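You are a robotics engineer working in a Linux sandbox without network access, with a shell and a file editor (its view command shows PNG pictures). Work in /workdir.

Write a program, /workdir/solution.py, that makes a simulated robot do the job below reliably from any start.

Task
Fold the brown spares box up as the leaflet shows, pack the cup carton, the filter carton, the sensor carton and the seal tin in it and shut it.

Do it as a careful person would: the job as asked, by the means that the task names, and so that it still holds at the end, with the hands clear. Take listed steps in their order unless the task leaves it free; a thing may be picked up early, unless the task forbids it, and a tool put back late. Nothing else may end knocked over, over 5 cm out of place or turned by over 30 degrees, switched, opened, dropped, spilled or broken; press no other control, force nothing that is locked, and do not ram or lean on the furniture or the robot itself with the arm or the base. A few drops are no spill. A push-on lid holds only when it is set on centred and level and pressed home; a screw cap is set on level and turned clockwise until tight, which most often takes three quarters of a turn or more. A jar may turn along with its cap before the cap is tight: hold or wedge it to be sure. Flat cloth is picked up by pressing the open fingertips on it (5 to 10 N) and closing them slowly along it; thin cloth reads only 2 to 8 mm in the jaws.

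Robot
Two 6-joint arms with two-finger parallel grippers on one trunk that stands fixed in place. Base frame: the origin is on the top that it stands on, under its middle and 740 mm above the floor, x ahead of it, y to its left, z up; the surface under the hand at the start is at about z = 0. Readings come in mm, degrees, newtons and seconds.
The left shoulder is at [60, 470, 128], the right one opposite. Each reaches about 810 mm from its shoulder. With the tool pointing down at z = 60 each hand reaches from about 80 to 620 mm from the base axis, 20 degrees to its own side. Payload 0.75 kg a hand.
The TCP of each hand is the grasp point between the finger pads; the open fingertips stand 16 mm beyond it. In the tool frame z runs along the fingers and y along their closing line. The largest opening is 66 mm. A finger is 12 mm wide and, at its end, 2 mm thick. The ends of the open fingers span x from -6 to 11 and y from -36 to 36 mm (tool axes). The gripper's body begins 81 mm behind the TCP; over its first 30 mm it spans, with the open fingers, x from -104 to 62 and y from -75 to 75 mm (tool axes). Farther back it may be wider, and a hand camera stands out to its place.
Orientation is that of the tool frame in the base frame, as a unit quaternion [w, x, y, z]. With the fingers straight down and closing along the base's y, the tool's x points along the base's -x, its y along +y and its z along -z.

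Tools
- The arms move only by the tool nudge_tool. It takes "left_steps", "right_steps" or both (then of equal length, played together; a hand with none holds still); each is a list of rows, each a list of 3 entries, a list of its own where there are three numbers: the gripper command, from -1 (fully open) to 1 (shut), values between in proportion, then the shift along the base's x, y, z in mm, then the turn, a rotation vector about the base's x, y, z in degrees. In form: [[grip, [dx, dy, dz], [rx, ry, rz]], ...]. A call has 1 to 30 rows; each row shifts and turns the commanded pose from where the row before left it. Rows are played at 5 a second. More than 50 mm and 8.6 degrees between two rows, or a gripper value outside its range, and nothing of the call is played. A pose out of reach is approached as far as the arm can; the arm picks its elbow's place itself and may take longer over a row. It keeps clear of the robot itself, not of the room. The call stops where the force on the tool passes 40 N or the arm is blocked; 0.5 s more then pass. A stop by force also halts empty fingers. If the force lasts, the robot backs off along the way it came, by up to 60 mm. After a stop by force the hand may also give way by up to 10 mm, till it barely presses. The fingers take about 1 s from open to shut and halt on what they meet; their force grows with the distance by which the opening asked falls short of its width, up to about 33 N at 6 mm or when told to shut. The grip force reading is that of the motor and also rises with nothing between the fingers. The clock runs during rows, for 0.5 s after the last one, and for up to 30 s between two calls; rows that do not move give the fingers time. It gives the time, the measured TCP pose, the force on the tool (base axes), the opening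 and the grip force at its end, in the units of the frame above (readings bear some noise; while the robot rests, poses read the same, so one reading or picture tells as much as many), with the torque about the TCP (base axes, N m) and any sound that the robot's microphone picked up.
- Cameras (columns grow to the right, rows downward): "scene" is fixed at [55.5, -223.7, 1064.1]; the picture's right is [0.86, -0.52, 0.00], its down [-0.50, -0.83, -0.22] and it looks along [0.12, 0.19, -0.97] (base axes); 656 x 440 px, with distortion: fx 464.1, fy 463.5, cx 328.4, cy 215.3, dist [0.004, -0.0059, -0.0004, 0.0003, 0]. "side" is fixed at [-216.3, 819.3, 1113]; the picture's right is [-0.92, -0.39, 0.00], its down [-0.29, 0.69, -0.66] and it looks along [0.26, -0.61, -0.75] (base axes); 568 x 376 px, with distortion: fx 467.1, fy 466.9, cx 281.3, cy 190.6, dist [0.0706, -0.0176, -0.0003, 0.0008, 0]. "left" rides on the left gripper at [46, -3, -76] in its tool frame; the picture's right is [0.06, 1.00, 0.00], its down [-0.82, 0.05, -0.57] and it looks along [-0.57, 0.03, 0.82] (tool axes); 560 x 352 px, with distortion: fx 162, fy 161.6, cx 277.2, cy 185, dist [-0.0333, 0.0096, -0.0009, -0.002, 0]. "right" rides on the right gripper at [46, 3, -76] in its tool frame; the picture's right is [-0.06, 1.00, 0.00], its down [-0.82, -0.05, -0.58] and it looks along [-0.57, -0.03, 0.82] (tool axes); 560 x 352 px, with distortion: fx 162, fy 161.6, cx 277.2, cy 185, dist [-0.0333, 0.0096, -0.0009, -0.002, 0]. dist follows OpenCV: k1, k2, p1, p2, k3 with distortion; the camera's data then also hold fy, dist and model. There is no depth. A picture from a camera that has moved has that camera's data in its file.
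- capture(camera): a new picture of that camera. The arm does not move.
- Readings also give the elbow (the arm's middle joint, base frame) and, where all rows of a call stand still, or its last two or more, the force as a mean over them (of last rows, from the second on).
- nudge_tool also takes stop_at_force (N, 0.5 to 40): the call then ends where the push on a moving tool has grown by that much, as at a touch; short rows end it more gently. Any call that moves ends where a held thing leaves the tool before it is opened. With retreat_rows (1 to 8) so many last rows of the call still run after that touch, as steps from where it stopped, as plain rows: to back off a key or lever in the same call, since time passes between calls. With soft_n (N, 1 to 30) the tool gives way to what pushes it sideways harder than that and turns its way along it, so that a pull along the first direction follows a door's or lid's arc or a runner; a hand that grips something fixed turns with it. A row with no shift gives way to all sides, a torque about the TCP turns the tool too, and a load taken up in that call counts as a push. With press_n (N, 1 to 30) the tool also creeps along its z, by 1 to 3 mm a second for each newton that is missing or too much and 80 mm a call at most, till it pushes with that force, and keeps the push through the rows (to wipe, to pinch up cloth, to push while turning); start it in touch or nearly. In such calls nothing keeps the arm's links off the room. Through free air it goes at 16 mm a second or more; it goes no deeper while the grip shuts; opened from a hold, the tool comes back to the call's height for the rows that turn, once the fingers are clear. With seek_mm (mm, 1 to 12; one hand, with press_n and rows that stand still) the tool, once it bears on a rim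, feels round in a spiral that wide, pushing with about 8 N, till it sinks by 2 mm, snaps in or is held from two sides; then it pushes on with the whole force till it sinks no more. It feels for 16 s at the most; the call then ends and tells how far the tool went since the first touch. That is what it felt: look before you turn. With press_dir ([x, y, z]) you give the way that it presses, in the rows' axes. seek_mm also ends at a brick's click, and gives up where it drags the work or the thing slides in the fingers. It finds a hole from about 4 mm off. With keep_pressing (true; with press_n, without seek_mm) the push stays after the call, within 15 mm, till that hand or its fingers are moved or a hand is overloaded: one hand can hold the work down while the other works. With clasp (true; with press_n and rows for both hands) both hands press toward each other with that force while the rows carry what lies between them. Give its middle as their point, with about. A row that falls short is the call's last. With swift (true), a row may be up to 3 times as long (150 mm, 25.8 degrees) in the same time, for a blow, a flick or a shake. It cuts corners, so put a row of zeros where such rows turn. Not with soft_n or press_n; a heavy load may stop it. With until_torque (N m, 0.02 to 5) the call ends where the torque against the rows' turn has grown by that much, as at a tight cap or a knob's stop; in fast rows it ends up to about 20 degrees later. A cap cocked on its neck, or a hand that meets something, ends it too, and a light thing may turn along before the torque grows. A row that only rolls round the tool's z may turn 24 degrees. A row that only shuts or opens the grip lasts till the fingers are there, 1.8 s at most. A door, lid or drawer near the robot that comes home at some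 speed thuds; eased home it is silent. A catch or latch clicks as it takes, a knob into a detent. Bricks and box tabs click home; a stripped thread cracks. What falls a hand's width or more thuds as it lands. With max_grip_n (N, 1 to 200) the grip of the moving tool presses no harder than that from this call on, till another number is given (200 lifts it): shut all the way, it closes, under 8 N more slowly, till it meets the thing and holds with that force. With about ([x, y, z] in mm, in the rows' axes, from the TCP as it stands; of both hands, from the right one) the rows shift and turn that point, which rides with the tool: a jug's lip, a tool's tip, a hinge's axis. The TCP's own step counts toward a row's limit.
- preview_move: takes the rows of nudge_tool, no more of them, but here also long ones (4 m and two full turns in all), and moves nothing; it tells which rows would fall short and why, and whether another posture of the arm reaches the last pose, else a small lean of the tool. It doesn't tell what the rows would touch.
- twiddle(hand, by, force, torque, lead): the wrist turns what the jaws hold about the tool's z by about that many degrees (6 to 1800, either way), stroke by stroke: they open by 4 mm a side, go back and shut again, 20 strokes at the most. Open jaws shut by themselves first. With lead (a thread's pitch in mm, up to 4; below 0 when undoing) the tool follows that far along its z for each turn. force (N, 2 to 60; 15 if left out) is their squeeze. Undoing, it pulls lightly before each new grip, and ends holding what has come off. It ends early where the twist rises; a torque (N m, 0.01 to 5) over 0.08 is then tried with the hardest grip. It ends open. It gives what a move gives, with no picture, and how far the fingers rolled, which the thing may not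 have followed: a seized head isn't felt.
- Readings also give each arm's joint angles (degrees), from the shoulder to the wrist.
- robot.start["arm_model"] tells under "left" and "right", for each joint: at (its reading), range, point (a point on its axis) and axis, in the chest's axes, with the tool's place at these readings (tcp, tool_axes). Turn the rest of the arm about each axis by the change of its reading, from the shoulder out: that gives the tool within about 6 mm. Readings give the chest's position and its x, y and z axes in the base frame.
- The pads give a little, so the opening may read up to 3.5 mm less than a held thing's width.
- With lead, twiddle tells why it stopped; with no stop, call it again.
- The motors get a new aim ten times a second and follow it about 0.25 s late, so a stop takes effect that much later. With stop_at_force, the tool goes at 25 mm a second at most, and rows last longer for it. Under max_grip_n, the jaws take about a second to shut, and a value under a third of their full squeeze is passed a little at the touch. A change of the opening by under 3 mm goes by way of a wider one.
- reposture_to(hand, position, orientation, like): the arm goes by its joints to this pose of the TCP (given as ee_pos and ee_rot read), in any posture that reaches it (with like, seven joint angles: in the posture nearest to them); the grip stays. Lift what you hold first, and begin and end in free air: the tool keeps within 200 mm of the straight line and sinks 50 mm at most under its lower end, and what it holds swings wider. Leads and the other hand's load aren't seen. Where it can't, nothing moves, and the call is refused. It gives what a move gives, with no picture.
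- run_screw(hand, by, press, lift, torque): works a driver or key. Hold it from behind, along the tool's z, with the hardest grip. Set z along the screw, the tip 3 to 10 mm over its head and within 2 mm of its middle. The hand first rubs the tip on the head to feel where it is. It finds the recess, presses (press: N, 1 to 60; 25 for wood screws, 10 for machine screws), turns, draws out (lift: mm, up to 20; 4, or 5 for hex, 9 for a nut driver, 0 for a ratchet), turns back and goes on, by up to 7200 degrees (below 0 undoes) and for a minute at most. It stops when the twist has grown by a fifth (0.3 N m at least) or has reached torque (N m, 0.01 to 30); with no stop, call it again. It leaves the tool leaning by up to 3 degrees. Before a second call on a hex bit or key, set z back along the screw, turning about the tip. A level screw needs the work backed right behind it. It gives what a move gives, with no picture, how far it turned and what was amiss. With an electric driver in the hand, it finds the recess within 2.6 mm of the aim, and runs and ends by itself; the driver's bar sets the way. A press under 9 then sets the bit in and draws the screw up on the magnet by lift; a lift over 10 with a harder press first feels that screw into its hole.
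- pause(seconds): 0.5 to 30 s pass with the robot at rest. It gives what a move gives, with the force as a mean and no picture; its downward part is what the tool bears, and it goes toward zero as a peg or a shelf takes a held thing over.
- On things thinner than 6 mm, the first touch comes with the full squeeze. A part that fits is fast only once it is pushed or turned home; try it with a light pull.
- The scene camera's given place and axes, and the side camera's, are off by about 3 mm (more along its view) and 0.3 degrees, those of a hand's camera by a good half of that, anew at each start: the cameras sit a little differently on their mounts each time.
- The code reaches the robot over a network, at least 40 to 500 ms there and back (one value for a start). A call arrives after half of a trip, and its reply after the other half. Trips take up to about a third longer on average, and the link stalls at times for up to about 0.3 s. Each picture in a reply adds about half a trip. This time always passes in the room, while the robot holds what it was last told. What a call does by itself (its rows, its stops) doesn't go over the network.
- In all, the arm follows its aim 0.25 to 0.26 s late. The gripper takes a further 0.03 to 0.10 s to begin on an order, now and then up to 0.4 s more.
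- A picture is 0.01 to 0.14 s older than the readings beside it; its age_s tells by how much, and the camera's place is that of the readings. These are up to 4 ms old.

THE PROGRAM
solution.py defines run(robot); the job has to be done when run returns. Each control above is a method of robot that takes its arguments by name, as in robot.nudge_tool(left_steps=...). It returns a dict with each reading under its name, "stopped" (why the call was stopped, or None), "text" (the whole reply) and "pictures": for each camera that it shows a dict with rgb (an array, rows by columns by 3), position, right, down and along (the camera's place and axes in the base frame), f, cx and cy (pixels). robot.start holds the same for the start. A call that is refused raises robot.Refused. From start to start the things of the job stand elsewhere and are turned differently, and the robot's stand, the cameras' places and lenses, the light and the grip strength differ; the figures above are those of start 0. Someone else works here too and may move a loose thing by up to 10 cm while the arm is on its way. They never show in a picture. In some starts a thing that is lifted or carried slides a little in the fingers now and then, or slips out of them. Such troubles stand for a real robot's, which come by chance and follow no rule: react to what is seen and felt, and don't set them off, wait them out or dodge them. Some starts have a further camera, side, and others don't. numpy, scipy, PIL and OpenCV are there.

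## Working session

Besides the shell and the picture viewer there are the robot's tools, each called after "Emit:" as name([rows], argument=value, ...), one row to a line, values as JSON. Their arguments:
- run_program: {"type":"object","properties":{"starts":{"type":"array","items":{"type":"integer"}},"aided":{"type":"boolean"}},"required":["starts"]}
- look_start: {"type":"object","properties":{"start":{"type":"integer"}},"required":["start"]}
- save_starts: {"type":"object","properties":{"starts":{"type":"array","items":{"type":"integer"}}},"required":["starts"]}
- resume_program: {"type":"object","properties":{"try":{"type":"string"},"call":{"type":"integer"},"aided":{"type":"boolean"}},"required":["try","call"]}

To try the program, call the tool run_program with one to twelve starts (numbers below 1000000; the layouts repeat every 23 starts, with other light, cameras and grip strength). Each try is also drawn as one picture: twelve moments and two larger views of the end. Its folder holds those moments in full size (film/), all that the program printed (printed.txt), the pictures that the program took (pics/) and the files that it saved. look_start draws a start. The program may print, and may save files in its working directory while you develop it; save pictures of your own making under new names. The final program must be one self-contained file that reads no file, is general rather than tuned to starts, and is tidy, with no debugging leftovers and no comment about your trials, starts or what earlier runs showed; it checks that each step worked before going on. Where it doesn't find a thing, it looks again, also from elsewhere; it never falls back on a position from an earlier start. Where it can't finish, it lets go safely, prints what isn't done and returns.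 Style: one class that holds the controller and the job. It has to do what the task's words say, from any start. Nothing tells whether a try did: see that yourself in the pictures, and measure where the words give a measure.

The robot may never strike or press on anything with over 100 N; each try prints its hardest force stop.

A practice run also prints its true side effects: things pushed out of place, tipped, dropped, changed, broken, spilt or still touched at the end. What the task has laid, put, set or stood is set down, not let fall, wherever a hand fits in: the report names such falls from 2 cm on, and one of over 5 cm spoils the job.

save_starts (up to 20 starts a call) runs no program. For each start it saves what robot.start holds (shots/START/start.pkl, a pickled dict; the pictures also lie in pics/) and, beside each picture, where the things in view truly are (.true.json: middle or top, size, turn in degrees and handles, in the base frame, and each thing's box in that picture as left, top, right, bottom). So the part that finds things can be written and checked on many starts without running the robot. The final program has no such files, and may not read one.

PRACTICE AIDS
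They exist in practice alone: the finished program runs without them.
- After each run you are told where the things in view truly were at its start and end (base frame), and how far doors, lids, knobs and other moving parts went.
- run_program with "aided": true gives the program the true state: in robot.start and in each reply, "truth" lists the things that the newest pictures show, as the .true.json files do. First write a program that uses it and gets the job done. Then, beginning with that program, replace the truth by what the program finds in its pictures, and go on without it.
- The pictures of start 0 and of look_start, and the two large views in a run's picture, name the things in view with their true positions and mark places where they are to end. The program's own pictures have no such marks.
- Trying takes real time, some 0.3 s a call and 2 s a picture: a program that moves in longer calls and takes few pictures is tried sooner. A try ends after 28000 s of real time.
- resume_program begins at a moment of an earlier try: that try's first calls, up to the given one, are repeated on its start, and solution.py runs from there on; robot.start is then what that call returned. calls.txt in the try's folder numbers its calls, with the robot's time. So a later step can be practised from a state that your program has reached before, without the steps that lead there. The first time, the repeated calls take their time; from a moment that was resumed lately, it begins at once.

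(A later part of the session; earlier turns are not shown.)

```bash
cd /workdir; sed -n 145,178p src/b_arm.py; cat src/d_room.py src/e_fold.py
```

```text
                if not again or "left the tool" not in str(reply["stopped"]):
                    self.goal = dict(self.joints)
                    raise Trouble(reply["stopped"] or "a pose was out of reach")
                row = re.search(r"row (\d+)", reply["stopped"])
                done = entries[min(first + (int(row[1]) if row else 30), len(entries)) - 1]
                rest = {hand: [(self.goal[hand], self.grip[hand], self.pushing[hand])] for hand in HANDS}
                rest.update({hand: track[min(done, len(track) - 1):] for hand, track in tracks.items()})
                return self.play(rest, False, again - 1, **options)
        for hand in tracks if free else ():
            short = np.degrees(self.goal[hand] - self.joints[hand])
            moved = np.degrees(np.abs(self.joints[hand] - before_all[hand])) > 0.1
            for row, way in enumerate((1, -1)):
                self.lag[hand][row] += 0.6 * np.clip(short, -0.6, 0.6) * (self.way[hand] == way) * (moved | (short * way > 0))

    # ------------------------------------------------------------------ moves

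    def box_pose(self, state=None):
        x, y, yaw = (self.state if state is None else state)[SLOT["box"]]
        return np.array([x, y, 0.0]), about(2, np.radians(yaw))

    def place(self, point, rotation, finger=0, opening=0.0):
        """Pose of the TCP that brings a fingertip (+1, -1; 0 for the middle) to a point of the box frame."""
        origin, yaw = self.box_pose()
        return origin + yaw @ (point - rotation @ (TIP + [0.0, finger * opening / 2, 0.0])), yaw @ rotation

    def fingertip(self, hand, finger=0):
        """Where a fingertip is, in the box frame."""
        origin, yaw = self.box_pose()
        position, rotation = self.tool(hand)
        return yaw.T @ (position + rotation @ (TIP + [0.0, finger * self.width[hand] / 2, 0.0]) - origin)

    def track(self, hand, stops, step=12.0):
        """Rows through stops of (pose, opening, push in the base frame), in straight lines of the fingertips."""
        q, opening, push = self.goal[hand], self.grip[hand], self.pushing[hand]

    # ------------------------------------------------------------------ room to move

    def balls(self, hand, q, opening):
        """Middles and radii of balls that enclose a hand and its arm, the fingers' first."""
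        position, rotation = self.tool(hand, q)
        shoulder, elbow, wrist = self.chain(hand, q)[2][1:4]
        fingers = [(FINGER + [0, opening / 2, 0, 0]) * [1, side, 1, 1] for side in (1, -1)]
        own = np.vstack(fingers + [PALM])
        crank = shoulder + about(2, SIGN[hand] * q[0]) @ about(1, q[1]) @ [0.0, 0.0, 300.0]
        links = np.vstack([np.linspace(wrist, elbow, 7)[1:], np.linspace(crank, shoulder, 5)[:-1]])
        return np.vstack([position + own[:, :3] @ rotation.T, links]), np.concatenate([own[:, 3], np.full(len(links), 36.0)])

    @staticmethod
    def apart(one, other):
        """Least distance between two sets of balls."""
        return (cdist(one[0], other[0]) - one[1][:, None] - other[1]).min()

    def off_card(self, balls, frames, but=()):
        """Least distance of balls from the panels of the box."""
        least = np.inf
        for name, (shift, rotation) in frames.items():
            if name not in but:
                local, corners = (balls[0] - shift) @ rotation, self.outline(name)
                sides = np.roll(corners, -1, 0) - corners
                beside = ((local[:, None, :2] - corners) * unit(sides[:, ::-1] * [1, -1])).sum(2).max(1)
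                above = np.abs(local[:, 2] - CARD / 2) - CARD / 2
                least = min(least, (np.hypot(np.maximum(beside, 0.0), np.maximum(above, 0.0)) - balls[1]).min())
        return least

    def off_room(self, balls):
        """Least distance of an arm's balls from the walls, the camera's pole, the leaflet and (but for the fingers) the table."""
        middles, radii = balls
        pole = np.hypot(middles[:, 0], middles[:, 1])
        gaps = [590.0 + middles[:, 1], pole - 22.0,
                np.hypot(np.maximum(pole - 48.0, 0.0), np.maximum(middles[:, 2] - 35.0, 0.0))]
        if self.leaflet is not None:
            local = (middles - self.leaflet[0]) @ self.leaflet[1]
            gaps.append(np.linalg.norm(local - np.clip(local, [-210.0, 0.0, -200.0], [210.0, 305.0, 0.0]), axis=1))
        return min((np.min(gaps, 0) - radii).min(), (middles[:, 2] - radii)[2 * len(FINGER):].min())

    def posture(self, hand, stop, near=UPRIGHT):
        """Joint readings for a stop, or None where it is out of reach."""
        position, rotation = self.place(*stop[:4])
        q = self.solve(hand, position, rotation, near)
        return q if self.within_reach(q) and np.linalg.norm(self.tool(hand, q)[0] - position) < 0.5 else None

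    def swept(self, hand, stops):
        """The arm's balls at each of these stops, or None where they cannot be reached one from the other."""
        swept, q = [], None
        for stop in stops:
            before, q = q, self.posture(hand, stop, UPRIGHT if q is None else q)
            if q is None or before is not None and np.abs(q - before).max() > 2.5:
                return None
            swept.append(self.balls(hand, q, stop.opening))
        return swept

    def travel(self, hand, q, opening=None):
        """Takes an arm to these joint readings by the shortest of a few ways that is clear of everything."""
        opening = self.grip[hand] if opening is None else opening
        other, frames = self.balls(OTHER[hand], self.joints[OTHER[hand]], self.width[OTHER[hand]]), self.frames()

        def room(posture):
            balls = self.balls(hand, posture, opening)
            return min(self.apart(balls, other), self.off_room(balls), self.off_card(balls, frames), balls[0][:, 2].min())

        def moved(posture, back, shift):
            position, rotation = self.chain(hand, posture)[:2]
            return self.inverse(hand, position - back * rotation[:, 2] + shift, rotation, posture)

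        start, chance = self.goal[hand], np.random.default_rng(0)
        ways = [[]] + [[moved(start, a, [0, 0, b]), moved(q, c, [0, 0, d])] for a, b, c, d in (
            (0, 40, 0, 40), (0, 0, 80, 0), (80, 0, 0, 0), (0, 90, 0, 0), (0, 0, 0, 90), (60, 0, 80, 0), (0, 90, 0, 90), (0, 150, 0, 150))]
        for count in range(150):
            ends = [moved(end, chance.uniform(0, 120), chance.uniform([-70, -70, 0], [70, 70, 120])) for end in (start, q)]
            middle = np.append(REST[:3], ends[count % 2][3:]) + chance.normal(0.0, 0.15, 6)
            ways.append([ends[0], middle, ends[1]] if count % 3 == 2 else ends)
        wanted, best = min(12.0, room(start) - 1.0, room(q) - 1.0), (-np.inf, None)
        for way in filter(lambda way: all(map(self.within_reach, way)), ways):
            legs, least = list(zip([start] + way, way + [q])), np.inf
            for posture in chance.permutation([a + (b - a) * share for a, b in legs for share in
                                               np.linspace(0.0, 1.0, int(np.abs(b - a) @ [22, 22, 22, 8, 8, 5]) + 2)]):
                least = min(least, room(posture))
                if least <= best[0]:
                    break
            best = max(best, (least, legs), key=lambda entry: entry[0])
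            if least >= wanted:
                break
        if best[0] < min(room(start) - 1.0, -3.0):
            raise Trouble(f"no clear way for the {self.real(hand)} arm")
        self.pushing[hand] = np.zeros(3)
        self.play({hand: [(posture, opening, np.zeros(3)) for a, b in best[1] for posture in self.swing(hand, a, b)]}, True)

    # ------------------------------------------------------------------ holding the box down

    def let_go(self, hand):
        """Takes a hand off the card that it holds down."""
        if hand in self.holding:
            stop = self.holding.pop(hand)
            stop = stop._replace(point=self.fingertip(hand))
            self.move(hand, [stop, stop._replace(point=stop.point + [0.0, 0.0, 8.0])], 4.0)
            self.move(hand, [stop._replace(point=stop.point + [0.0, 0.0, 8.0] - 55.0 * stop.rotation[:, 2])], 25.0, True)

    def withdraw(self, hand):
        self.let_go(hand)
        self.travel(hand, np.append(REST[:5], np.clip(self.goal[hand][5], -1.6, 1.6)))

    def off_shapes(self, balls, shapes):
        """Least distance of an arm, but for its fingertips, from the walls of the box in each of these shapes."""
        keep = np.arange(len(balls[1])) % len(FINGER) + np.arange(len(balls[1])) // (2 * len(FINGER)) * 9 > 0
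        return min(self.off_card((balls[0][keep], balls[1][keep]), self.frames(self.shaped(shape)), ("floor",)) for shape in shapes)

    def holds(self, hand, spots, shapes):
        """Ways in which a hand can press on one of these spots with its shut fingers: (stop, balls, room)."""
        origin, yaw = self.box_pose()
        found = []
        for spot in spots:
            home = yaw.T @ ([60.0, -470.0 * SIGN[hand], 0.0] - origin)
            bearing = np.degrees(np.arctan2(home[1] - spot[1], home[0] - spot[0]))
            for tilt, swing, roll in product((15, 25, 35), (-40, 0, 40), (0, -45, 45, -90, 90, -135, 135)):
                rotation = turn([0, 0, bearing + swing]) @ turn([0, tilt, 0]) @ turn([0, 0, roll - swing]) @ turn([180, 0, 0])
                stop = Stop(np.array([*spot, CARD + 0.1 * tilt]), rotation, 0, 0.0)
                swept = self.swept(hand, [stop._replace(point=stop.point - 60.0 * rotation[:, 2]), stop])
                if swept:
                    room = min(self.off_room(swept[1]), self.off_room(swept[0]), self.off_shapes(swept[1], shapes))
                    found.append((stop, swept[1], room))
        return found

    def choose(self, hand, plans, spots, shapes):
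        """The plan with the most room and the other hand's hold for it; None for a hold that it may keep."""
        helper, options = OTHER[hand], []
        for plan in plans:
            swept = self.swept(hand, plan)
            if swept:
                room = min(*map(self.off_room, swept), 3.0 * self.off_card(swept[0], self.frames()))
                options.append((plan, tuple(map(np.concatenate, zip(*swept))), room))

        def best(holds):
            return max(((min(room, hold_room, self.apart(balls, hold_balls), 25.0) + 0.01 * min(room, 60.0), plan, stop)
                        for plan, balls, room in options for stop, hold_balls, hold_room in holds),
                       key=lambda entry: entry[0], default=(-np.inf, None, None))

        room, plan, stop = best([(None, self.balls(helper, self.joints[helper], self.width[helper]), np.inf)])
        if spots and not (helper in self.holding and room > 8.0 and cdist([self.fingertip(helper)[:2]], spots).min() < 12.0):
            room, plan, stop = best(self.holds(helper, spots, shapes))
        self.log("hold", helper, np.round(room), stop and (stop.point, stop.rotation[:, 2] * 100, stop.rotation[:, 0] * 100))
        if room < -5.0:
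            raise Trouble(f"the {self.real(hand)} hand has no room for its work")
        return plan, stop

    def hold(self, hand, stop, force=22.0):
        """Presses the card down with the shut fingers and stays there."""
        self.let_go(hand)
        self.travel(hand, self.posture(hand, stop._replace(point=stop.point - 60.0 * stop.rotation[:, 2])), 0.0)
        self.move(hand, [stop._replace(point=stop.point + [0.0, 0.0, 8.0])], 20.0)
        self.move(hand, [stop, stop._replace(push=(0.0, 0.0, -force))], 4.0)
        self.holding[hand] = stop

    def prepare(self, hand, plans, spots=(), shapes=({},)):
        """Picks a plan, has the other hand hold the card down at one of the spots and goes to the plan's start."""
        plan, hold = self.choose(hand, plans, spots, shapes)
        if hold:
            self.withdraw(hand)
            self.hold(OTHER[hand], hold)
        self.let_go(hand)
        self.travel(hand, self.posture(hand, plan[0]), plan[0].opening)
        return plan

    # ------------------------------------------------------------------ folding

    def angle(self, name):
        return float(self.state[SLOT[name][0]])

    def assume(self, angles):
        for name, angle in angles.items():
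            self.state[SLOT[name]] = angle

    def shaped(self, angles):
        """The state with the creases at these angles."""
        state = self.state.copy()
        for crease, angle in angles.items():
            state[SLOT[crease]] = angle
        return state

    def carried(self, name, stop, angles):
        """A stop given on the flat blank, taken along by a panel when the creases stand at these angles."""
        shift, rotation = self.frames(self.shaped(angles), local=True)[name]
        return stop._replace(point=shift + rotation @ stop.point, rotation=rotation @ stop.rotation,
                             push=rotation @ stop.push)

    def insist(self, hand, stop, most=16.0):
        """Leads the command on until the fingertip has got to a stop against the card's spring."""
        lead = np.zeros(3)
        for _ in range(3):
            short = stop.point - self.fingertip(hand, stop.finger)
            if np.linalg.norm(short) > 1.5:
                lead += 0.9 * short
                lead *= min(1.0, most / np.linalg.norm(lead))
                self.move(hand, [stop._replace(point=stop.point + lead)], 4.0)

    def start_side(self, sign):
        """Pinches a side's back ear across its width and rolls the side up with it."""
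        name = "side" + sign
        s = float(sign + "1")

        def plan(closing):
            above = Stop(np.array([123.8 * s, 95.0, 50.0]), lean(0, 0, [closing, 0, 0]), 0, 50.0)
            held = Stop(np.array([121.2 * s, 95.0, -0.5]), above.rotation, 0, 30.0)
            loose = Stop(np.array([124.0 * s, 95.0, 2.0]), above.rotation, 0, 52.0)
            return ([above] + [above._replace(point=above.point - [0, 0, z]) for z in (38.0, 52.0)]
                    + [self.carried(name, held, {name: angle}) for angle in (0, 10, 20, 30, 40, 48, 55)]
                    + [self.carried(name, loose._replace(point=loose.point + [0, 0, z]), {name: 55}) for z in (0, 8, 30)])

        stops = self.prepare("left", [plan(1), plan(-1)], [(-20.0 * s, -20.0), (0.0, -20.0), (0.0, -40.0)])
        self.move("left", stops[1:2], free=True)
        self.settle("left", 0.5)
        self.move("left", stops[2:3], 3.0)
        self.st("left", 0, "down")
        pinch = stops[3]._replace(point=stops[3].point - [0, 0, 1.5])
        self.move("left", [pinch._replace(opening=44.0)] + [pinch] * 4, 2.0, max_grip_n=12)
        self.st("left", 0, "shut")
        self.move("left", stops[4:10], 5.0)
        self.robot.pause(seconds=3)
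        self.st("left", 0, "up")
        self.move("left", stops[10:], max_grip_n=200)
        self.assume({name: 27.0})
        self.st("left", 0, "off")

    def overfold_side(self, sign):
        """Pushes a side far over the floor and holds it there, so that it springs back to upright."""
        name = "side" + sign
        s = float(sign + "1")

        def plan(closing, v):
            def pushing(angle, lift=0.0):
                edge = self.carried(name, Stop(np.array([(144.7 if angle < 82 else 134.7) * s, v, 0.0]), np.eye(3), 0, 0), {name: angle}).point
                below = min(10.0, edge[2] - 2.0) * (angle < 82) * np.array([0.14 * s, 0.0, 1.0])
                return Stop(edge - below + [0.0, 0.0, lift], lean(8 * s, 10, [closing, 0, 0]), closing * s,
                            np.interp(angle, [30, 90], [OPENING, 24.0]))
            first = pushing(max(self.angle(name), 20.0))
            first = first._replace(point=first.point + [6.0 * s, 0.0, 0.0])
            return ([first._replace(point=first.point + [0.0, 0.0, 45.0]), first]
                    + [pushing(angle) for angle in (45, 60, 75, 90, 105, 120, 133, 145) if angle > self.angle(name)]
                    + [pushing(angle) for angle in (125, 105, 85, 72)] + [pushing(72, 40.0)])

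        stops = self.prepare("left", [plan(closing, v) for closing in (1, -1) for v in (25.0, 45.0)],
                             [(-20.0 * s, -20.0), (0.0, -20.0), (0.0, -40.0)])
        self.move("left", stops[1:2], 15.0, True)
        self.move("left", stops[2:-5], 5.0)
        self.insist("left", stops[-6])
        self.st("left", stops[-6].finger, f"over {stops[-6].point}")
        self.robot.pause(seconds=6)
        self.st("left", stops[-6].finger, "held")
        self.move("left", stops[-5:], 10.0)
        self.assume({name: 86.0})
        self.st("left", 0, "off")

    def fold_ear(self, end, sign):
        """Pinches an ear of an upright side from above and twists it well past square."""
        name, side = f"{end} ear{sign}", "side" + sign
        s, t = float(sign + "1"), 1.0 if end == "back" else -1.0
        hand = "left" if end == "back" else "right"

        def plan(closing, tilt):
            def at(angle, opening, out=0.0):
                rotation = aim([-s, -tilt * t, 0.0], np.array([0, 0, closing]))
                stop = Stop(np.array([(121.0 + out) * s, (100.5 - 10.0 * tilt) * t, 1.5]), rotation, 0, opening)
                return self.carried(name, stop, {name: angle, side: 88.0})
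            now = self.angle(name)
            return ([at(now, 30.0, 50.0), at(now, 30.0), at(now, 0.0)] + [at(angle, 0.0) for angle in np.linspace(now, 138, 8)[1:]]
                    + [at(110, 0.0), at(82, 0.0), at(82, 18.0), at(82, 18.0, 50.0)])

        stops = self.prepare(hand, [plan(closing, tilt) for closing in (1, -1) for tilt in (0.0, 0.2, 0.4)], [(u * s, -v * t) for u in (-55.0, -25.0, 5.0) for v in (20.0, 50.0)])
        self.move(hand, stops[1:2], 15.0, True)
        self.move(hand, stops[2:3] * 3)
        self.st(hand, 0, "shut")
        self.move(hand, stops[3:10], 9.0)
        self.st(hand, 0, f"over {stops[9].point}")
        self.robot.pause(seconds=5)
        self.st(hand, 0, "held")
        self.move(hand, stops[10:], 12.0)
        self.assume({name: 80.0})
        self.st(hand, 0, "off")

    @staticmethod
    def tipped(stop, pivot, angle):
        """A stop turned about a line across the box that lies on the table at this y."""
        rotation, pivot = turn([angle, 0.0, 0.0]), np.array([0.0, pivot, 0.0])
        return stop._replace(point=pivot + rotation @ (stop.point - pivot), rotation=rotation @ stop.rotation)

    def front_plan(self, closing, u=50.0):
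        """One finger lifts the front from below and rolls the inner wall over; the other then backs the front wall."""
        def at(front, over, reach, tilt, opening=None, push=(0.0, 0.0, 0.0), gap=0.0):
            inner = max(min(over / 2, 12.0), over - 96.0)
            angles = {"front": front, "rim": over - inner, "inner": inner}
            tip = self.carried("inner", Stop(np.array([u, -126.7 - reach, 0.0]), np.eye(3), 0, 0.0), angles).point
            if opening is None:
                opening = (tip[1] + 73.0 + gap) / np.cos(np.radians(tilt))
            return Stop(tip, lean(0, -tilt, [0, closing, 0]), closing, opening, push)

        under = Stop(np.array([u, -150.0, 5.0]), lean(0, -38, [0, closing, 0]), closing, 0.0)
        rising = [at(front, 22, 45.3, 38, 0.0) for front in (22, 32, 42)]
        return ([under._replace(point=under.point + [0.0, -45.0, 40.0]), under._replace(point=under.point + [0.0, -15.0, 8.0]), under]
                + [stop._replace(point=stop.point + [0.0, 10.0, -24.0]) for stop in rising]
                + [at(55, 16, 24, 38, 0.0), at(70, 16, 31, 38, 20.0), at(84, 18, 36, 38, 50.0), at(89, 50, 37, 38, 64.0, (0, 2, -2)),
                   at(90, 85, 37, 36, None, (0, 3, -6)), at(90, 108, 37, 24, None, (0, 3, -8)),
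                   at(89, 125, 37, 14, None, (0, -5, -9), 8.0), at(89, 142, 37, 6, None, (0, -9, -7), 9.0),
                   at(89, 157, 37, 0, None, (0, -11, -3), 9.0)])

    def fold_front(self):
        """Tips the blank up by a side to get a finger under the front, then folds the front wall over the ears."""
        def lifting(closing):
            pinch = Stop(np.array([96.5, 18.0, 22.0]), lean(0, 30, [closing, 0, 0]), 0, 0.0)
            above = pinch._replace(point=pinch.point - 55.0 * pinch.rotation[:, 2], opening=30.0)
            return [above, pinch._replace(opening=30.0), pinch, self.tipped(pinch, 292.0, -9.0)]

        self.withdraw("right")
        lift = self.prepare("left", [lifting(1), lifting(-1)])
        self.move("left", lift[1:2], 15.0, True)
        self.move("left", lift[2:3] * 3)
        self.move("left", lift[3:], 8.0)
        self.st("left", 0, "lifted")
        stops = self.prepare("right", [self.front_plan(1), self.front_plan(-1)])
        self.move("right", stops[1:3], 10.0, True)
        self.st("right", 0, "under")
        self.move("left", [lift[2], lift[2]._replace(push=(0.0, 0.0, -18.0))], 6.0)
        self.st("left", 0, "down")
        self.save("f1")
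        self.roll_front(stops[0].finger)

    def roll_front(self, closing):
        stops = self.front_plan(closing)
        for stop in stops[3:]:
            self.move("right", [stop], 6.0)
            self.st("right", closing, f"{stop.point} {stop.opening:.0f}")
            self.sync()
        self.save("f2")
        z = self.fingertip("right", closing)[2]
        pinch = Stop(np.array([50.0, -68.2, z]), lean(0, 0, [0, closing, 0]), 0, 0.0)
        for w in (26.0, 20.0, 15.0, 10.0, 0.0):
            self.move("right", [pinch._replace(opening=w, point=pinch.point + [0, max(w, 10) / 2 - 4.8, 0])] * 2, 6.0)
            self.st("right", 0, f"pinched {w} {self.heard}")
        self.robot.pause(seconds=4)
        self.st("right", 0, f"pinched {self.heard}")
        self.save("f3")
        if not self.heard:
            for up in (6, 12, 18):
                self.move("right", [pinch._replace(push=(0, 0, up))] * 3, 4.0)
                self.st("right", 0, f"up {up} {self.heard}")
        self.move("right", [pinch._replace(opening=22.0, push=(0, 0, 0))] * 3)
        self.st("right", 0, f"open {self.heard}")
        self.save("f4")
```

```bash
cd /workdir; cat src/f_lid.py dev.py; cat res.sh hdr.py mock.py
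```

```text
    # ------------------------------------------------------------------ the lid

    def release(self, hand, opening=30.0):
        """Opens the fingers where they are and draws them back."""
        rotation = self.box_pose()[1].T @ self.tool(hand, self.goal[hand])[1]
        stop = Stop(self.fingertip(hand), rotation, 0, opening)
        self.move(hand, [stop, stop])
        self.move(hand, [stop._replace(point=stop.point - 55.0 * rotation[:, 2])], 20.0, True)

    def on_flap(self, closing, angles, opening, back=0.0, pull=0.0):
        """The stop at which the jaws lie on both faces of the flap."""
        rotation = aim([0.0, -1.0, 0.0], np.array([0, 0, closing]))
        return self.carried("flap", Stop(np.array([50.0, 266.0 + back, 1.5]), rotation, 0, opening, (0.0, pull, 0.0)), angles)

    def raise_back(self):
        """Tips the box forward by a side to get at the flap, then pulls the back wall up by it."""
        def lifting(closing):
            pinch = Stop(np.array([96.5, 15.0, 24.0]), lean(0, -28, [closing, 0, 0]), 0, 0.0)
            above = pinch._replace(point=pinch.point - 55.0 * pinch.rotation[:, 2], opening=30.0)
            return [above, pinch._replace(opening=30.0), pinch, self.tipped(pinch, -72.0, 15.0)]

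        def plan(closing):
            def at(back, lid, flap, opening=0.0, away=0.0, pull=0.0):
                return self.on_flap(closing, {"back": back, "lid": lid, "flap": flap}, opening, away, pull)
            first = [self.tipped(at(-1, -1, 22, opening, away), -72.0, 15.0) for opening, away in ((OPENING, 60.0), (OPENING, 0.0), (0.0, 0.0))]
            return (first + [at(12, 14, 12)] + [at(*angles, pull=5.0) for angles in ((19, 22, 6), (30, 28, 6), (45, 30, 6), (62, 30, 0), (78, 30, -8))]
                    + [at(60, 24, 4), at(44, 16, 0), at(44, 16, 0, 40.0), at(44, 16, 0, 40.0, 60.0)])

        lift = self.prepare("right", [lifting(1)])
        self.look("right")
        self.move("right", lift[1:2], 15.0, True)
        self.move("right", lift[2:3] * 3)
        self.move("right", lift[3:], 8.0)
        self.st("right", 0, "lifted")
        stops = self.prepare("left", [plan(1), plan(-1)])
        self.capture("left")
        self.move("left", stops[1:2], 10.0, True)
        self.capture("left")
        self.move("left", stops[2:3] * 4)
        self.st("left", 0, "pinched")
        self.move("right", [lift[2], lift[2]._replace(push=(0.0, 0.0, -18.0))], 6.0)
        self.st("right", 0, "down")
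        self.sync()
        for stop in stops[3:9]:
            self.move("left", [stop], 8.0)
            self.st("left", 0, f"{stop.point}")
        self.robot.pause(seconds=6)
        self.st("left", 0, "held")
        self.move("left", stops[9:], 12.0)
        self.st("left", 0, "off")
        self.assume({"back": 38.0, "lid": 16.0})
        self.release("right")
        self.look("left")

    def twist_wing(self, sign):
        """Pinches a wing at its top corner and twists it past square."""
        name, s = "wing" + sign, float(sign + "1")

        def plan(closing, tilt):
            rotation = aim([-s * np.sin(np.radians(tilt)), -np.cos(np.radians(tilt)), 0.0], np.array([0, 0, closing]))

            def at(angle, opening, back=0.0):
                return self.carried(name, Stop(np.array([116.0 * s, 213.0, 1.5]) - back * rotation[:, 2], rotation, 0, opening), {name: angle})
            now = self.angle(name)
            return ([at(now, 45.0, 55.0), at(now, 45.0), at(now, 0.0)] + [at(angle, 0.0) for angle in np.linspace(now, 143, 8)[1:]]
                    + [at(110, 0.0), at(82, 0.0), at(82, 22.0), at(82, 22.0, 50.0)])

        stops = self.prepare("left", [plan(closing, tilt) for closing in (1, -1) for tilt in (28, 36, 45)],
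                             [(u, v) for u in (-30.0, 0.0, 30.0) for v in (0.0, 25.0)])
        self.look("left")
        self.move("left", stops[1:2], 15.0, True)
        self.move("left", stops[2:3] * 4)
        for stop in stops[3:10]:
            self.move("left", [stop], 9.0)
            self.st("left", 0, f"{stop.point}")
        self.robot.pause(seconds=6)
        self.st("left", 0, "held")
        self.move("left", stops[10:], 12.0)
        self.assume({name: 82.0})
        self.st("left", 0, "off")

    def press_wing(self, sign):
        """Takes the lid and a bent wing between the fingers and presses the wing nearly flat on the lid."""
        name, s = "wing" + sign, float(sign + "1")

        def plan(closing, tilt):
            def at(angle, extra=0.0, back=0.0):
                half = np.radians(90.0 - angle / 2)
                inward, across = np.array([-s * np.cos(half), 0.0, np.sin(half)]), np.array([s * np.sin(half), 0.0, np.cos(half)])
                rotation = aim(np.sin(np.radians(tilt)) * inward - [0.0, np.cos(np.radians(tilt)), 0.0], closing * across)
                reach = 30.0 - 6.0 * np.cos(np.radians(tilt)) * np.cos(half)
                point = np.array([92.0 * s, 208.0, 1.5]) + inward * (27.0 * np.cos(half) - 4.0) - back * rotation[:, 2]
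                return self.carried("lid", Stop(point, rotation, 0, min(2 * reach * np.sin(half) + 3.0 + extra, OPENING)), {})
            now = self.angle(name)
            return ([at(now, 16.0, 55.0), at(now, 16.0)] + [at(angle) for angle in np.linspace(now, 168, 8)]
                    + [at(130, 4.0), at(100, 14.0), at(100, 14.0, 55.0)])

        stops = self.prepare("left", [plan(closing, tilt) for closing in (1, -1) for tilt in (33, 42)],
                             [(u, v) for u in (-30.0, 0.0, 30.0) for v in (0.0, 25.0)])
        self.look("left")
        self.move("left", stops[1:2], 15.0, True)
        for stop in stops[2:10]:
            self.move("left", [stop], 7.0)
            self.st("left", 0, f"{stop.point} {stop.opening:.0f}")
        self.robot.pause(seconds=7)
        self.st("left", 0, "held")
        self.move("left", stops[10:], 12.0)
        self.assume({name: 98.0})
        self.st("left", 0, "off")

    def twist_flap(self):
        """Pinches the flap and twists it past square."""
        back, lid = self.angle("back"), self.angle("lid")

        def plan(closing, tilt):
            rotation = aim([np.sin(np.radians(tilt)), -np.cos(np.radians(tilt)), 0.0], np.array([0, 0, closing]))

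            def at(angle, opening, away=0.0):
                give = np.interp(angle, [60.0, 105.0], [0.0, 5.0])
                stop = Stop(np.array([40.0, 268.0, 1.5]) - away * rotation[:, 2], rotation, 0, opening)
                return self.carried("flap", stop, {"flap": angle, "back": back - give, "lid": lid - give})
            now = self.angle("flap")
            return ([at(now, 50.0, 65.0), at(now, 50.0), at(now, 0.0)] + [at(angle, 0.0) for angle in np.linspace(now, 108, 8)[1:]]
                    + [at(85, 0.0), at(62, 0.0), at(62, 24.0), at(62, 24.0, 42.0)])

        stops = self.prepare("left", [plan(closing, tilt) for closing in (1, -1) for tilt in (-40, -25, 25, 40)],
                             [(u, v) for u in (-30.0, 0.0, 30.0) for v in (-20.0, 10.0)])
        self.look("left")
        self.move("left", stops[1:2], 15.0, True)
        self.move("left", stops[2:3] * 4)
        for stop in stops[3:10]:
            self.move("left", [stop], 9.0)
            self.st("left", 0, f"{stop.point}")
        self.robot.pause(seconds=6)
        self.st("left", 0, "held")
        self.move("left", stops[10:], 12.0)
        self.assume({"flap": 62.0})
        self.st("left", 0, "off")

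    def behind_lid(self, closing, back, lid, away=0.0):
        """The upper finger bears on the lid near its hinge; the lower one comes to lie behind the back wall."""
        tip = self.carried("lid", Stop(np.array([0.0, 157.5, -1.0]), np.eye(3), 0, 0.0), {"back": back, "lid": lid}).point
        tilt = np.interp(back + lid, [60.0, 110.0, 145.0, 180.0], [54.0, 45.0, 45.0, 35.0])
        return Stop(tip + [0.0, away, 0.0], lean(0, tilt, [0, -closing, 0]), closing, np.interp(back + lid, [110.0, 145.0, 180.0], [60.0, 47.0, 45.0]))

    def lid_plan(self, closing, last):
        back, lid = self.angle("back"), self.angle("lid")
        return ([self.behind_lid(closing, back, lid, away) for away in (65.0, 10.0)]
                + [self.behind_lid(closing, angle, lid) for angle in np.linspace(back, 92.0, 5)]
                + [self.behind_lid(closing, 92.0, angle) for angle in np.linspace(lid, last, 5)[1:]])

    def square_back(self):
        """Pushes the back wall up against the ears and holds it there for a while."""
        lid = self.angle("lid")
        stops = self.prepare("left", [self.lid_plan(closing, lid) for closing in (1, -1)], [(u, -20.0) for u in (-30.0, 0.0, 30.0)],
                             [{"back": 90.0, "lid": lid + 8.0}])
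        self.look("left")
        for stop in stops[1:7]:
            self.move("left", [stop], 8.0)
            self.st("left", stop.finger, f"{stop.point}")
        self.robot.pause(seconds=6)
        self.st("left", 0, "held")
        self.move("left", stops[5::-1], 12.0)
        self.assume({"back": 52.0})
        self.st("left", 0, "off")

    def tuck_plan(self, closing):
        """The lower finger bends the flap in and the upper one takes the lid down with it."""
        def at(lid, flap, opening, away=0.0, reach=20.0):
            tip = self.carried("flap", Stop(np.array([0.0, 252.8 + reach, -0.5]), np.eye(3), 0, 0.0), {"back": 89.0, "lid": lid, "flap": flap}).point
            rotation = lean(0, -40, [0, -closing, 0])
            return Stop(tip - away * rotation[:, 2], rotation, closing, opening)
        now = self.angle("flap")
        return [at(55, now, 34.0, 40.0), at(55, now, 34.0, 4.0), at(58, (now + 100) / 2, 34.0), at(63, 98, 32.0), at(70, 104, 30.0), at(76, 104, 30.0), at(82, 101, 27.0, 0.0, 17.0)]

    def shut(self):
        """Pushes the lid most of the way down against a backstop, tucks the flap in and presses the lid home."""
        def backstop(closing):
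            stop = Stop(np.array([0.0, -75.5, 28.0]), lean(0, -42, [closing, 0, 0]), 0, 50.0)
            return [stop._replace(point=stop.point + [0.0, -25.0, 45.0]), stop._replace(point=stop.point + [0.0, -6.0, 0.0]), stop]

        self.withdraw("left")
        brace = self.prepare("right", [backstop(1), backstop(-1)])
        self.look("right")
        self.move("right", brace[1:], 8.0, True)
        stops = self.prepare("left", [self.lid_plan(closing, 55.0) for closing in (1, -1)])
        self.look("left")
        for stop in stops[1:]:
            self.move("left", [stop], 8.0)
            self.st("left", stop.finger, f"{stop.point}")
        self.assume({"back": 89.0, "lid": 55.0})
        self.look("right")
        self.save("s1")
        self.move("right", brace[1::-1], 12.0, True)
        self.st("right", 0, "off")
        tuck = self.prepare("right", [self.tuck_plan(closing) for closing in (1, -1)])
        self.look("right")
        self.save("s2")
        for stop in tuck[1:]:
            self.move("right", [stop], 5.0)
            self.st("right", stop.finger, f"{stop.point}")
        self.save("s3")
        top = Stop(np.array([0.0, -45.0, 51.0]), tuck[0].rotation, -tuck[0].finger, 0.0)
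        here = Stop(self.fingertip("right", top.finger), top.rotation, top.finger, 50.0)
        self.move("right", [here._replace(point=here.point, opening=27.0)], 5.0)
        self.move("right", [top._replace(point=np.array([0.0, here.point[1], 60.0]), opening=45.0), top._replace(opening=45.0), top._replace(opening=45.0, push=(0.0, 0.0, -12.0))], 4.0)
        self.st("right", top.finger, f"pressed {self.heard}")
        self.robot.pause(seconds=6)
        self.move("left", [stops[-1]._replace(point=stops[-1].point + [0.0, 40.0, 40.0])])
        self.st("left", 0, "off")
        self.move("right", [top._replace(point=top.point + [0.0, -20.0, 70.0], opening=45.0)])
        self.st("right", 0, "off")
        self.robot.pause(seconds=10)
        self.st("right", 0, "later")
import pickle, numpy as np, time, sys, glob, os, cv2
from PIL import Image
np.set_printoptions(precision=1,suppress=True,linewidth=200)
def source(parts=None):
    return ''.join(open(f).read() for f in sorted(glob.glob('/workdir/src/*.py')))
G={'__name__':'dev'}
open('/workdir/tmp/all.py','w').write(source())
exec(compile(source(),'/workdir/tmp/all.py','exec'),G); globals().update({k:v for k,v in G.items() if not k.startswith('__')})
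TN={'front':'front wall','rim':'wall top','inner':'inner wall','back':'back wall','lid':'lid','flap':'lid flap'}
for s,n in (('+','right'),('-','left')): TN.update({'side'+s:n+' side','front ear'+s:n+' front ear','back ear'+s:n+' back ear','wing'+s:n+' lid wing'})
class Rec:
    def __init__(s,robot):
        s.robot=robot; s.start=robot.start; s.Refused=robot.Refused; s.f=open('log.pkl','wb'); s.n=0; s.last=robot.start; s.job=None
        pickle.dump(('start',{},robot.start,None),s.f)
    def __getattr__(s,n):
        def f(**k):
            r=getattr(s.robot,n)(**k); s.n+=1; s.last=r
            if 'time_s' in r: s.time=r['time_s']; s.moved=r
            pickle.dump((n,k,r,s.job.snap() if s.job else None),s.f); s.f.flush(); return r
        return f
def readlog(d):
    out=[]
    with open(d+'/log.pkl','rb') as f:
        while True:
            try: out.append(pickle.load(f))
            except EOFError: return out
def truth_of(r,mirrored=False):
    T={t['name']:t for t in r.get('truth',[])}; out={}
    for k,n in TN.items():
        if mirrored: k=k.translate(str.maketrans('+-','-+'))
        if 'brown spares box '+n in T: out[k]=T['brown spares box '+n]['now']
    if 'brown spares box' in T:
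        b=T['brown spares box']; out['box']=[b['centre'][0],b['centre'][1],b['yaw'],b['tilt'],b['centre'][2]]
        if mirrored: out['box'][1]*=-1; out['box'][2]=(360-b['yaw'])%360-180
    return out
class Dev(BoxJob):
    def __init__(s,robot,record=True):
        s.out=open('out.txt','a') if record else sys.stdout
        super().__init__(Rec(robot) if record else robot)
        if record: s.robot.job=s
    def log(s,*a): print(f'[{getattr(s.robot,"n",0)}]',*a,file=s.out,flush=True)
    def snap(s): return {k:v for k,v in s.__dict__.items() if k not in ('robot','out','edges') and not callable(v)}
    def save(s,tag):
        pickle.dump((s.robot.n,s.snap()),open(f'ck_{tag}.pkl','wb')); pickle.dump(s.robot.moved,open(f'ck_{tag}.last','wb')); s.log('CHECKPOINT',tag,'call',s.robot.n,'t',s.robot.time)
    def load(s,run,tag):
        if isinstance(tag,int):
            e=entry(run,tag); s.__dict__.update(e[3]); s.robot.n=tag; s.robot.first=tag; s.read(e[2]); s.note(); return
        n,d=pickle.load(open(f'/workdir/runs/{run}/ck_{tag}.pkl','rb')); s.__dict__.update(d); s.robot.n=n; s.note()
    def note(s): open('first.txt','w').write(str(s.robot.n))
    def truth(s): return truth_of(s.robot.last,s.mirrored)
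    def tell(s,*a):
        t=s.truth(); s.log(*a,'| T',{k:v for k,v in t.items() if k=='box' or abs(v)>.9})
    def adopt(s):
        for k,v in s.truth().items():
            if k!='box': s.state[SLOT[k]]=v
    def play(s,tracks,free=False,again=4,**k):
        n=max(len(t) for t in tracks.values()); worst=1e9
        for i in range(n):
            c=[(tracks[h][min(i,len(tracks[h])-1)][:2] if h in tracks else (s.goal.get(h,s.joints[h]),s.grip[h])) for h in HANDS]
            worst=min(worst,s.apart(s.balls('left',*c[0]),s.balls('right',*c[1])))
        if worst<5: s.log('CLOSE arms',round(worst))
        o,Y=s.box_pose()
        for h,t in tracks.items():
            bad={}
            for q,op,_ in t[::-2]:
                P,n=hull_points(op); P=P[P[:,2]<-24]; p,R=s.tool(h,q); W=p+P@R.T
                g=panel_gaps(s,(W-o)@Y); g['table']=W[:,2]; g['pole']=np.hypot(W[:,0],W[:,1])-25
                for name,d in g.items():
                    if d.min()<3 and d.min()<bad.get(name,(9,))[0]: bad[name]=(round(d.min()),P[d.argmin()].round().astype(int).tolist())
            if bad: s.log('CLOSE',h,bad)
        return super().play(tracks,free,again,**k)
    def go(s,h,stops,step=12,free=False,**k):
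        Y=s.box_pose()[1]
        s.play({h:s.track(h,[(s.place(A(p,float),R,f,o),o,Y@A(push,float)) for p,R,f,o,push in stops],step)},free=free,**k)
    def sync(s):
        b=s.truth().get('box')
        if b and abs(b[3])<3 and getattr(s.robot.robot,'mock',0) is not True: s.state[SLOT['box']]=[b[0]+4.6,b[1]+.7,b[2]]; s.adopt()
    def choose(s,hand,plans,spots,shapes):
        try: return super().choose(hand,plans,spots,shapes)
        except Trouble:
            H=s.holds(OTHER[hand],spots,shapes) if spots else [(None,s.balls(OTHER[hand],s.joints[OTHER[hand]],s.width[OTHER[hand]]),99)]
            for i,plan in enumerate(plans):
                w=s.swept(hand,plan)
                if not w:
                    q=UPRIGHT; Q=[]
                    for st in plan: q=s.solve(hand,*s.place(*st[:4]),q); Q.append(np.degrees(q))
                    s.log('plan',i,'unreachable',np.min(Q,0).round(),np.max(Q,0).round())
                else:
                    b=tuple(map(np.concatenate,zip(*w))); s.log('plan',i,'room',[round(s.off_room(x)) for x in w],'card',round(s.off_card(w[0],s.frames())),'apart',max([round(min(r,s.apart(b,hb))) for _,hb,r in H],default=None))
            raise
    def look(s,h):
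        if getattr(s.robot.robot,'mock',0) is True: return
        views=[s.capture(h),s.capture('scene')]; s.sync(); before=s.fingertip(h); o=s.state[SLOT['box']].copy()
        s.loosen(box=[3,3,1],**{h:[.3]*6+[1]*3+[0]*12},**{n:[1.] for n in CREASES}); n=s.fit(views)
        s.log('look',h,n,'tip change',s.fingertip(h)-before,'box',s.state[SLOT['box']]-o)
    def st(s,h,f=0,tag=''):
        t=s.truth(); b=t.pop('box',None); o=s.__dict__.setdefault('_told',{})
        ch=' '.join(f"{k.replace('front ear','fe').replace('back ear','be')}={v:.0f}" for k,v in t.items() if abs(v-o.get(k,0))>1.4); o.update({k:v for k,v in t.items() if abs(v-o.get(k,0))>1.4})
        s.log(tag,h[0],'tip',s.fingertip(h,f),'F',s.force[h].round(),'w',s.width[h],'box',b and [int(x) for x in b[:4]],ch)
    def draw(s,view,state=None):
        im=view['rgb'].clip(0,255).astype(np.uint8).copy()
        if 'matched' in view and state is None:
            e,o,f=view['matched']
            for p,oo,ff,b in zip(e['pixels'],o,f,e['behind']):
                if ff or np.isinf(b): im[int(round(p[1])),int(round(p[0]))]=(0,0,255) if ff and abs(oo)<1 else (255,0,0)
        else:
            e=s.seen_edges(view,s.state if state is None else state)
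            for p,b in zip(e['pixels'],e['behind']):
                if b>.99: im[int(round(p[1])),int(round(p[0]))]=(0,0,255)
        return im
def grid(ims,cols,path,scale=1):
    h=max(i.shape[0] for i in ims); w=max(i.shape[1] for i in ims)
    o=np.zeros(((len(ims)+cols-1)//cols*h,cols*w,3),np.uint8)
    for k,i in enumerate(ims): o[k//cols*h:k//cols*h+i.shape[0],k%cols*w:k%cols*w+i.shape[1]]=i
    if scale!=1: o=cv2.resize(o,None,fx=scale,fy=scale,interpolation=cv2.INTER_CUBIC if scale>1 else cv2.INTER_AREA)
    Image.fromarray(o).save(path)
class Fake:
    def __init__(s,start): s.start=start; s.last=start; s.n=0
def shot(n): return pickle.load(open(f'/workdir/shots/{n}/start.pkl','rb'))
def lastrun(k=1): return sorted(glob.glob('/workdir/runs/*'))[-k]
Z=np.zeros(3); A=np.array
def resume(robot,run,call=None):
    """Dev with the controller state as it was after a given call of an earlier run."""
    j=Dev(robot)
    if isinstance(call,str): j.load(run,call)
    return j
def hull_points(opening):
    secs=[(16,-2.6,9.4,0,2),(8,-6,11.5,0,4.5),(0,-9,14,.5,7.5),(-20,-17,17,2,16),(-40,-28,27,4,26),(-75,-28,27,5,27)]
    P=[]
    for z in np.arange(16,-76,-4.):
        c=[np.interp(-z,[-s[0] for s in secs],[s[k] for s in secs]) for k in range(1,5)]
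        for x in np.linspace(c[0],c[1],5):
            for y in (c[2],(c[2]+c[3])/2,c[3]): P+=[(x,opening/2+y,z),(x,-opening/2-y,z)]
    n=len(P)
    for lo,hi in (((-40,-75,-105),(35,75,-75)),((40,-12,-95),(62,12,-73)),((-120,-25,-148),(-40,25,-100)),((-38,-38,-230),(38,38,-105))):
        P+=[(x,y,z) for x in np.linspace(lo[0],hi[0],6) for y in np.linspace(lo[1],hi[1],11) for z in np.linspace(lo[2],hi[2],4)]
    return np.array(P),n
def panel_gaps(j,pts,state=None):
    out={}
    for name,(sh,R) in j.frames(state,local=True).items():
        l=(pts-sh)@R; c=j.outline(name); s=np.roll(c,-1,0)-c; n=unit(np.stack([s[:,1],-s[:,0]],1))
        d=np.maximum(((l[:,None,:2]-c)*n).sum(2).max(1),0); e=np.maximum(np.abs(l[:,2]-1.5)-1.5,0); out[name]=np.hypot(d,e)
    return out
def leaflet_of(n):
    import json
    for f in glob.glob(f'/workdir/shots/{n%23}/pics/*.true.json'):
        for t in json.load(open(f))['things']:
            if t['name']=='leaflet':
                Y=turn([0,0,t['yaw']]); return A([*t['centre'][:2],0])-96.5*Y[:,1], Y@turn([60,0,0])

def entry(run,call):
    d='/workdir/runs/'+run; first=int(open(d+'/first.txt').read()) if os.path.exists(d+'/first.txt') else 0
    return readlog(d)[call-first]
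cd /workdir; d=$(ls -d runs/* | tail -1); echo $d; cut -c1-${1:-220} $d/out.txt
import os; os.environ['OMP_NUM_THREADS']='1'; os.environ['OPENBLAS_NUM_THREADS']='1'
import sys; sys.path.insert(0,'/workdir')
from dev import *
from kin import orient
"""kinematic dry run: python3 mock.py START | RUN CALL"""
import os; os.environ['OMP_NUM_THREADS']='1'; os.environ['OPENBLAS_NUM_THREADS']='1'
import sys,copy,runpy; sys.path.insert(0,'/workdir')
from dev import *
class Mock:
    class Refused(Exception): pass
    mock=True
    def __init__(s,start,pics):
        s.start=start; s.r=copy.copy(start); s.pics=pics; s.t=0; s.n=0; s.r['text']=''; s.r['stopped']=None
        s.p={h:np.array(start[h+'_ee_pos']) for h in HANDS}; s.R={h:Rotation.from_quat(np.roll(start[h+'_ee_rot'],-1)).as_matrix() for h in HANDS}
        s.q={h:np.radians(np.delete(start[h+'_joint angles'],2)) for h in HANDS}
    def out(s):
        for h in HANDS:
            s.q[h]=BoxJob.inverse(h,s.p[h],s.R[h],s.q[h])
            s.r[h+'_ee_pos']=s.p[h].tolist(); s.r[h+'_ee_rot']=np.roll(Rotation.from_matrix(s.R[h]).as_quat(),1).tolist(); s.r[h+'_joint angles']=np.insert(np.degrees(s.q[h]),2,0).tolist()
        s.n+=1; s.r['time_s']=round(s.t,1); s.r['pictures']={}; return copy.copy(s.r)
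    def nudge_tool(s,**k):
        for h in HANDS:
            rows=k.get(h+'_steps',[])
            assert len(rows)<=30
            for g,d,r in rows:
                assert np.linalg.norm(d)<=50 and np.linalg.norm(r)<=8.6 and abs(g)<=1,(g,d,r)
                s.p[h]=s.p[h]+d; s.R[h]=turn(r)@s.R[h]; s.q[h]=BoxJob.inverse(h,s.p[h],s.R[h],s.q[h]); s.r[h+'_grip_width']=33*(1-g)
        s.t+=.7+.2*max(len(k.get(h+'_steps',[])) for h in HANDS); return s.out()
    def reposture_to(s,hand,position,orientation,like):
        s.p[hand]=np.array(position); s.R[hand]=Rotation.from_quat(np.roll(orientation,-1)).as_matrix(); s.q[hand]=np.radians(np.delete(like,2)); s.t+=3; return s.out()
    def pause(s,seconds): s.t+=seconds; return s.out()
    def capture(s,camera):
        p=dict(s.pics[camera]); p['rgb']=p['rgb']*0
        if camera in HANDS:
            y=3*SIGN[camera]; R=s.R[camera]; p['position']=s.p[camera]+R@[46,y,-76]
            p['right']=R@[-.02*y,1,0]; p['down']=R@[-.82,-y/60,-.57]; p['along']=R@[-.57,-.01*y,.82]
        s.t+=.4; return {'pictures':{camera:p},'text':'','stopped':None,'truth':s.r.get('truth',[])}
if __name__=='__main__':
    if len(sys.argv)>2:
        st=entry(sys.argv[1],int(sys.argv[2]))[2] if sys.argv[2].isdigit() else pickle.load(open(f'/workdir/runs/{sys.argv[1]}/ck_{sys.argv[2]}.last','rb')); pics=shot(int(sys.argv[1].split('start')[1].split('_')[0])%23)['pictures']
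    else: st=shot(int(sys.argv[1])); pics=st['pictures']
    os.makedirs('/workdir/tmp/mock',exist_ok=True); os.chdir('/workdir/tmp/mock'); open('out.txt','w')
    m=Mock(st,pics); runpy.run_path('/workdir/solution.py')['run'](m); print('mock ok, calls',m.n,'time',round(m.t))
```

Emit:
resume_program(try="030_start10", call=264, aided=true)

```text
start 10: the program ran to its end; ended at 834 s after 89 calls; force stops 0; side effects: sb box flap is still touched; picture: runs/031_start10/film.png
truly, at the start (base frame, mm): brown spares box middle [216.0, 93.0, 2.0], turned 1.0 degrees; cup carton middle [227.0, -287.0, 15.0], turned 140.0 degrees; brown spares box inside top [215.0, 95.0, 3.0], turned 1.0 degrees; filter carton middle [164.0, -227.0, 14.0], turned 131.0 degrees; sensor carton middle [286.0, -226.0, 14.0], turned 133.0 degrees; seal tin middle [224.0, -164.0, 14.0], turned 136.0 degrees; leaflet middle [492.0, 107.0, 133.0], turned -85.0 degrees; brown spares box right front ear middle [338.0, -2.0, 2.0], turned to -0.0 degrees (shut 90.0, open 0.0); brown spares box right side middle [336.0, 96.0, 2.0], turned to 0.0 degrees (shut 90.0, open 0.0); brown spares box front wall middle [218.0, -3.0, 2.0], turned to -0.0 degrees (shut 90.0, open 0.0); brown spares box wall top middle [218.0, -30.0, 2.0], turned to -0.0 degrees (shut 90.0, open 0.0); brown spares box inner wall middle [219.0, -57.0, 2.0], turned to 0.0 degrees (shut 90.0, open 0.0); brown spares box right back ear middle [334.0, 191.0, 2.0], turned to 0.0 degrees (shut 90.0, open 0.0); brown spares box back wall middle [213.0, 189.0, 2.0], turned to -0.0 degrees (shut 90.0, open 0.0); brown spares box left front ear middle [97.0, -7.0, 2.0], turned to -0.0 degrees (shut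 90.0, open 0.0); brown spares box right lid wing middle [322.0, 285.0, 2.0], turned to 0.0 degrees (shut 90.0, open 0.0)
truly, at the end (base frame, mm): brown spares box middle [174.0, -18.0, 2.0], turned -1.0 degrees; cup carton middle [227.0, -287.0, 15.0], turned 140.0 degrees; brown spares box inside top [174.0, -16.0, 3.0], turned -1.0 degrees; filter carton middle [164.0, -227.0, 14.0], turned 131.0 degrees; sensor carton middle [286.0, -226.0, 14.0], turned 133.0 degrees; seal tin middle [224.0, -164.0, 14.0], turned 136.0 degrees; brown spares box lid flap middle [173.0, -66.0, 131.0], turned to 27.1 degrees (shut 90.0, open 0.0); brown spares box wall top middle [173.0, -86.0, 50.0], turned to 81.8 degrees (shut 90.0, open 0.0); brown spares box lid middle [175.0, 7.0, 88.0], turned to 61.8 degrees (shut 90.0, open 0.0); brown spares box inner wall middle [173.0, -82.0, 27.0], turned to 97.3 degrees (shut 90.0, open 0.0); brown spares box front wall middle [173.0, -89.0, 26.0], turned to 89.5 degrees (shut 90.0, open 0.0); brown spares box back wall middle [175.0, 57.0, 25.0], turned to 82.0 degrees (shut 90.0, open 0.0); brown spares box right back ear middle [245.0, 50.0, 26.0], turned to 89.0 degrees (shut 90.0, open 0.0); brown spares box right lid wing middle [265.0, -7.0, 76.0], turned to 96.1 degrees (shut 90.0, open 0.0); brown spares box left back ear middle [105.0, 52.0, 26.0], turned to 89.0 degrees (shut 90.0, open 0.0); brown spares box left lid wing middle [85.0, -5.0, 76.0], turned to 99.0 degrees (shut 90.0, open 0.0)
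truly, parts that move: brown spares box right front ear turns from 90 (shut) to 0 (open) degrees: -0 at the start, -0 to -0 on the way, -0 at the end; brown spares box right side turns from 90 (shut) to 0 (open) degrees: 0 at the start, 0 to 89.8 on the way, 89.4 at the end; brown spares box front wall turns from 90 (shut) to 0 (open) degrees: -0 at the start, -0 to 90.5 on the way, 89.5 at the end; brown spares box wall top turns from 90 (shut) to 0 (open) degrees: -0 at the start, -0 to 81.8 on the way, 81.8 at the end; brown spares box inner wall turns from 90 (shut) to 0 (open) degrees: 0 at the start, 0 to 97.4 on the way, 97.3 at the end; brown spares box right back ear turns from 90 (shut) to 0 (open) degrees: 0 at the start, 0 to 90.1 on the way, 89 at the end; brown spares box back wall turns from 90 (shut) to 0 (open) degrees: -0 at the start, -0 to 90.6 on the way, 82 at the end; brown spares box left front ear turns from 90 (shut) to 0 (open) degrees: -0 at the start, -0 to -0 on the way, -0 at the end
```

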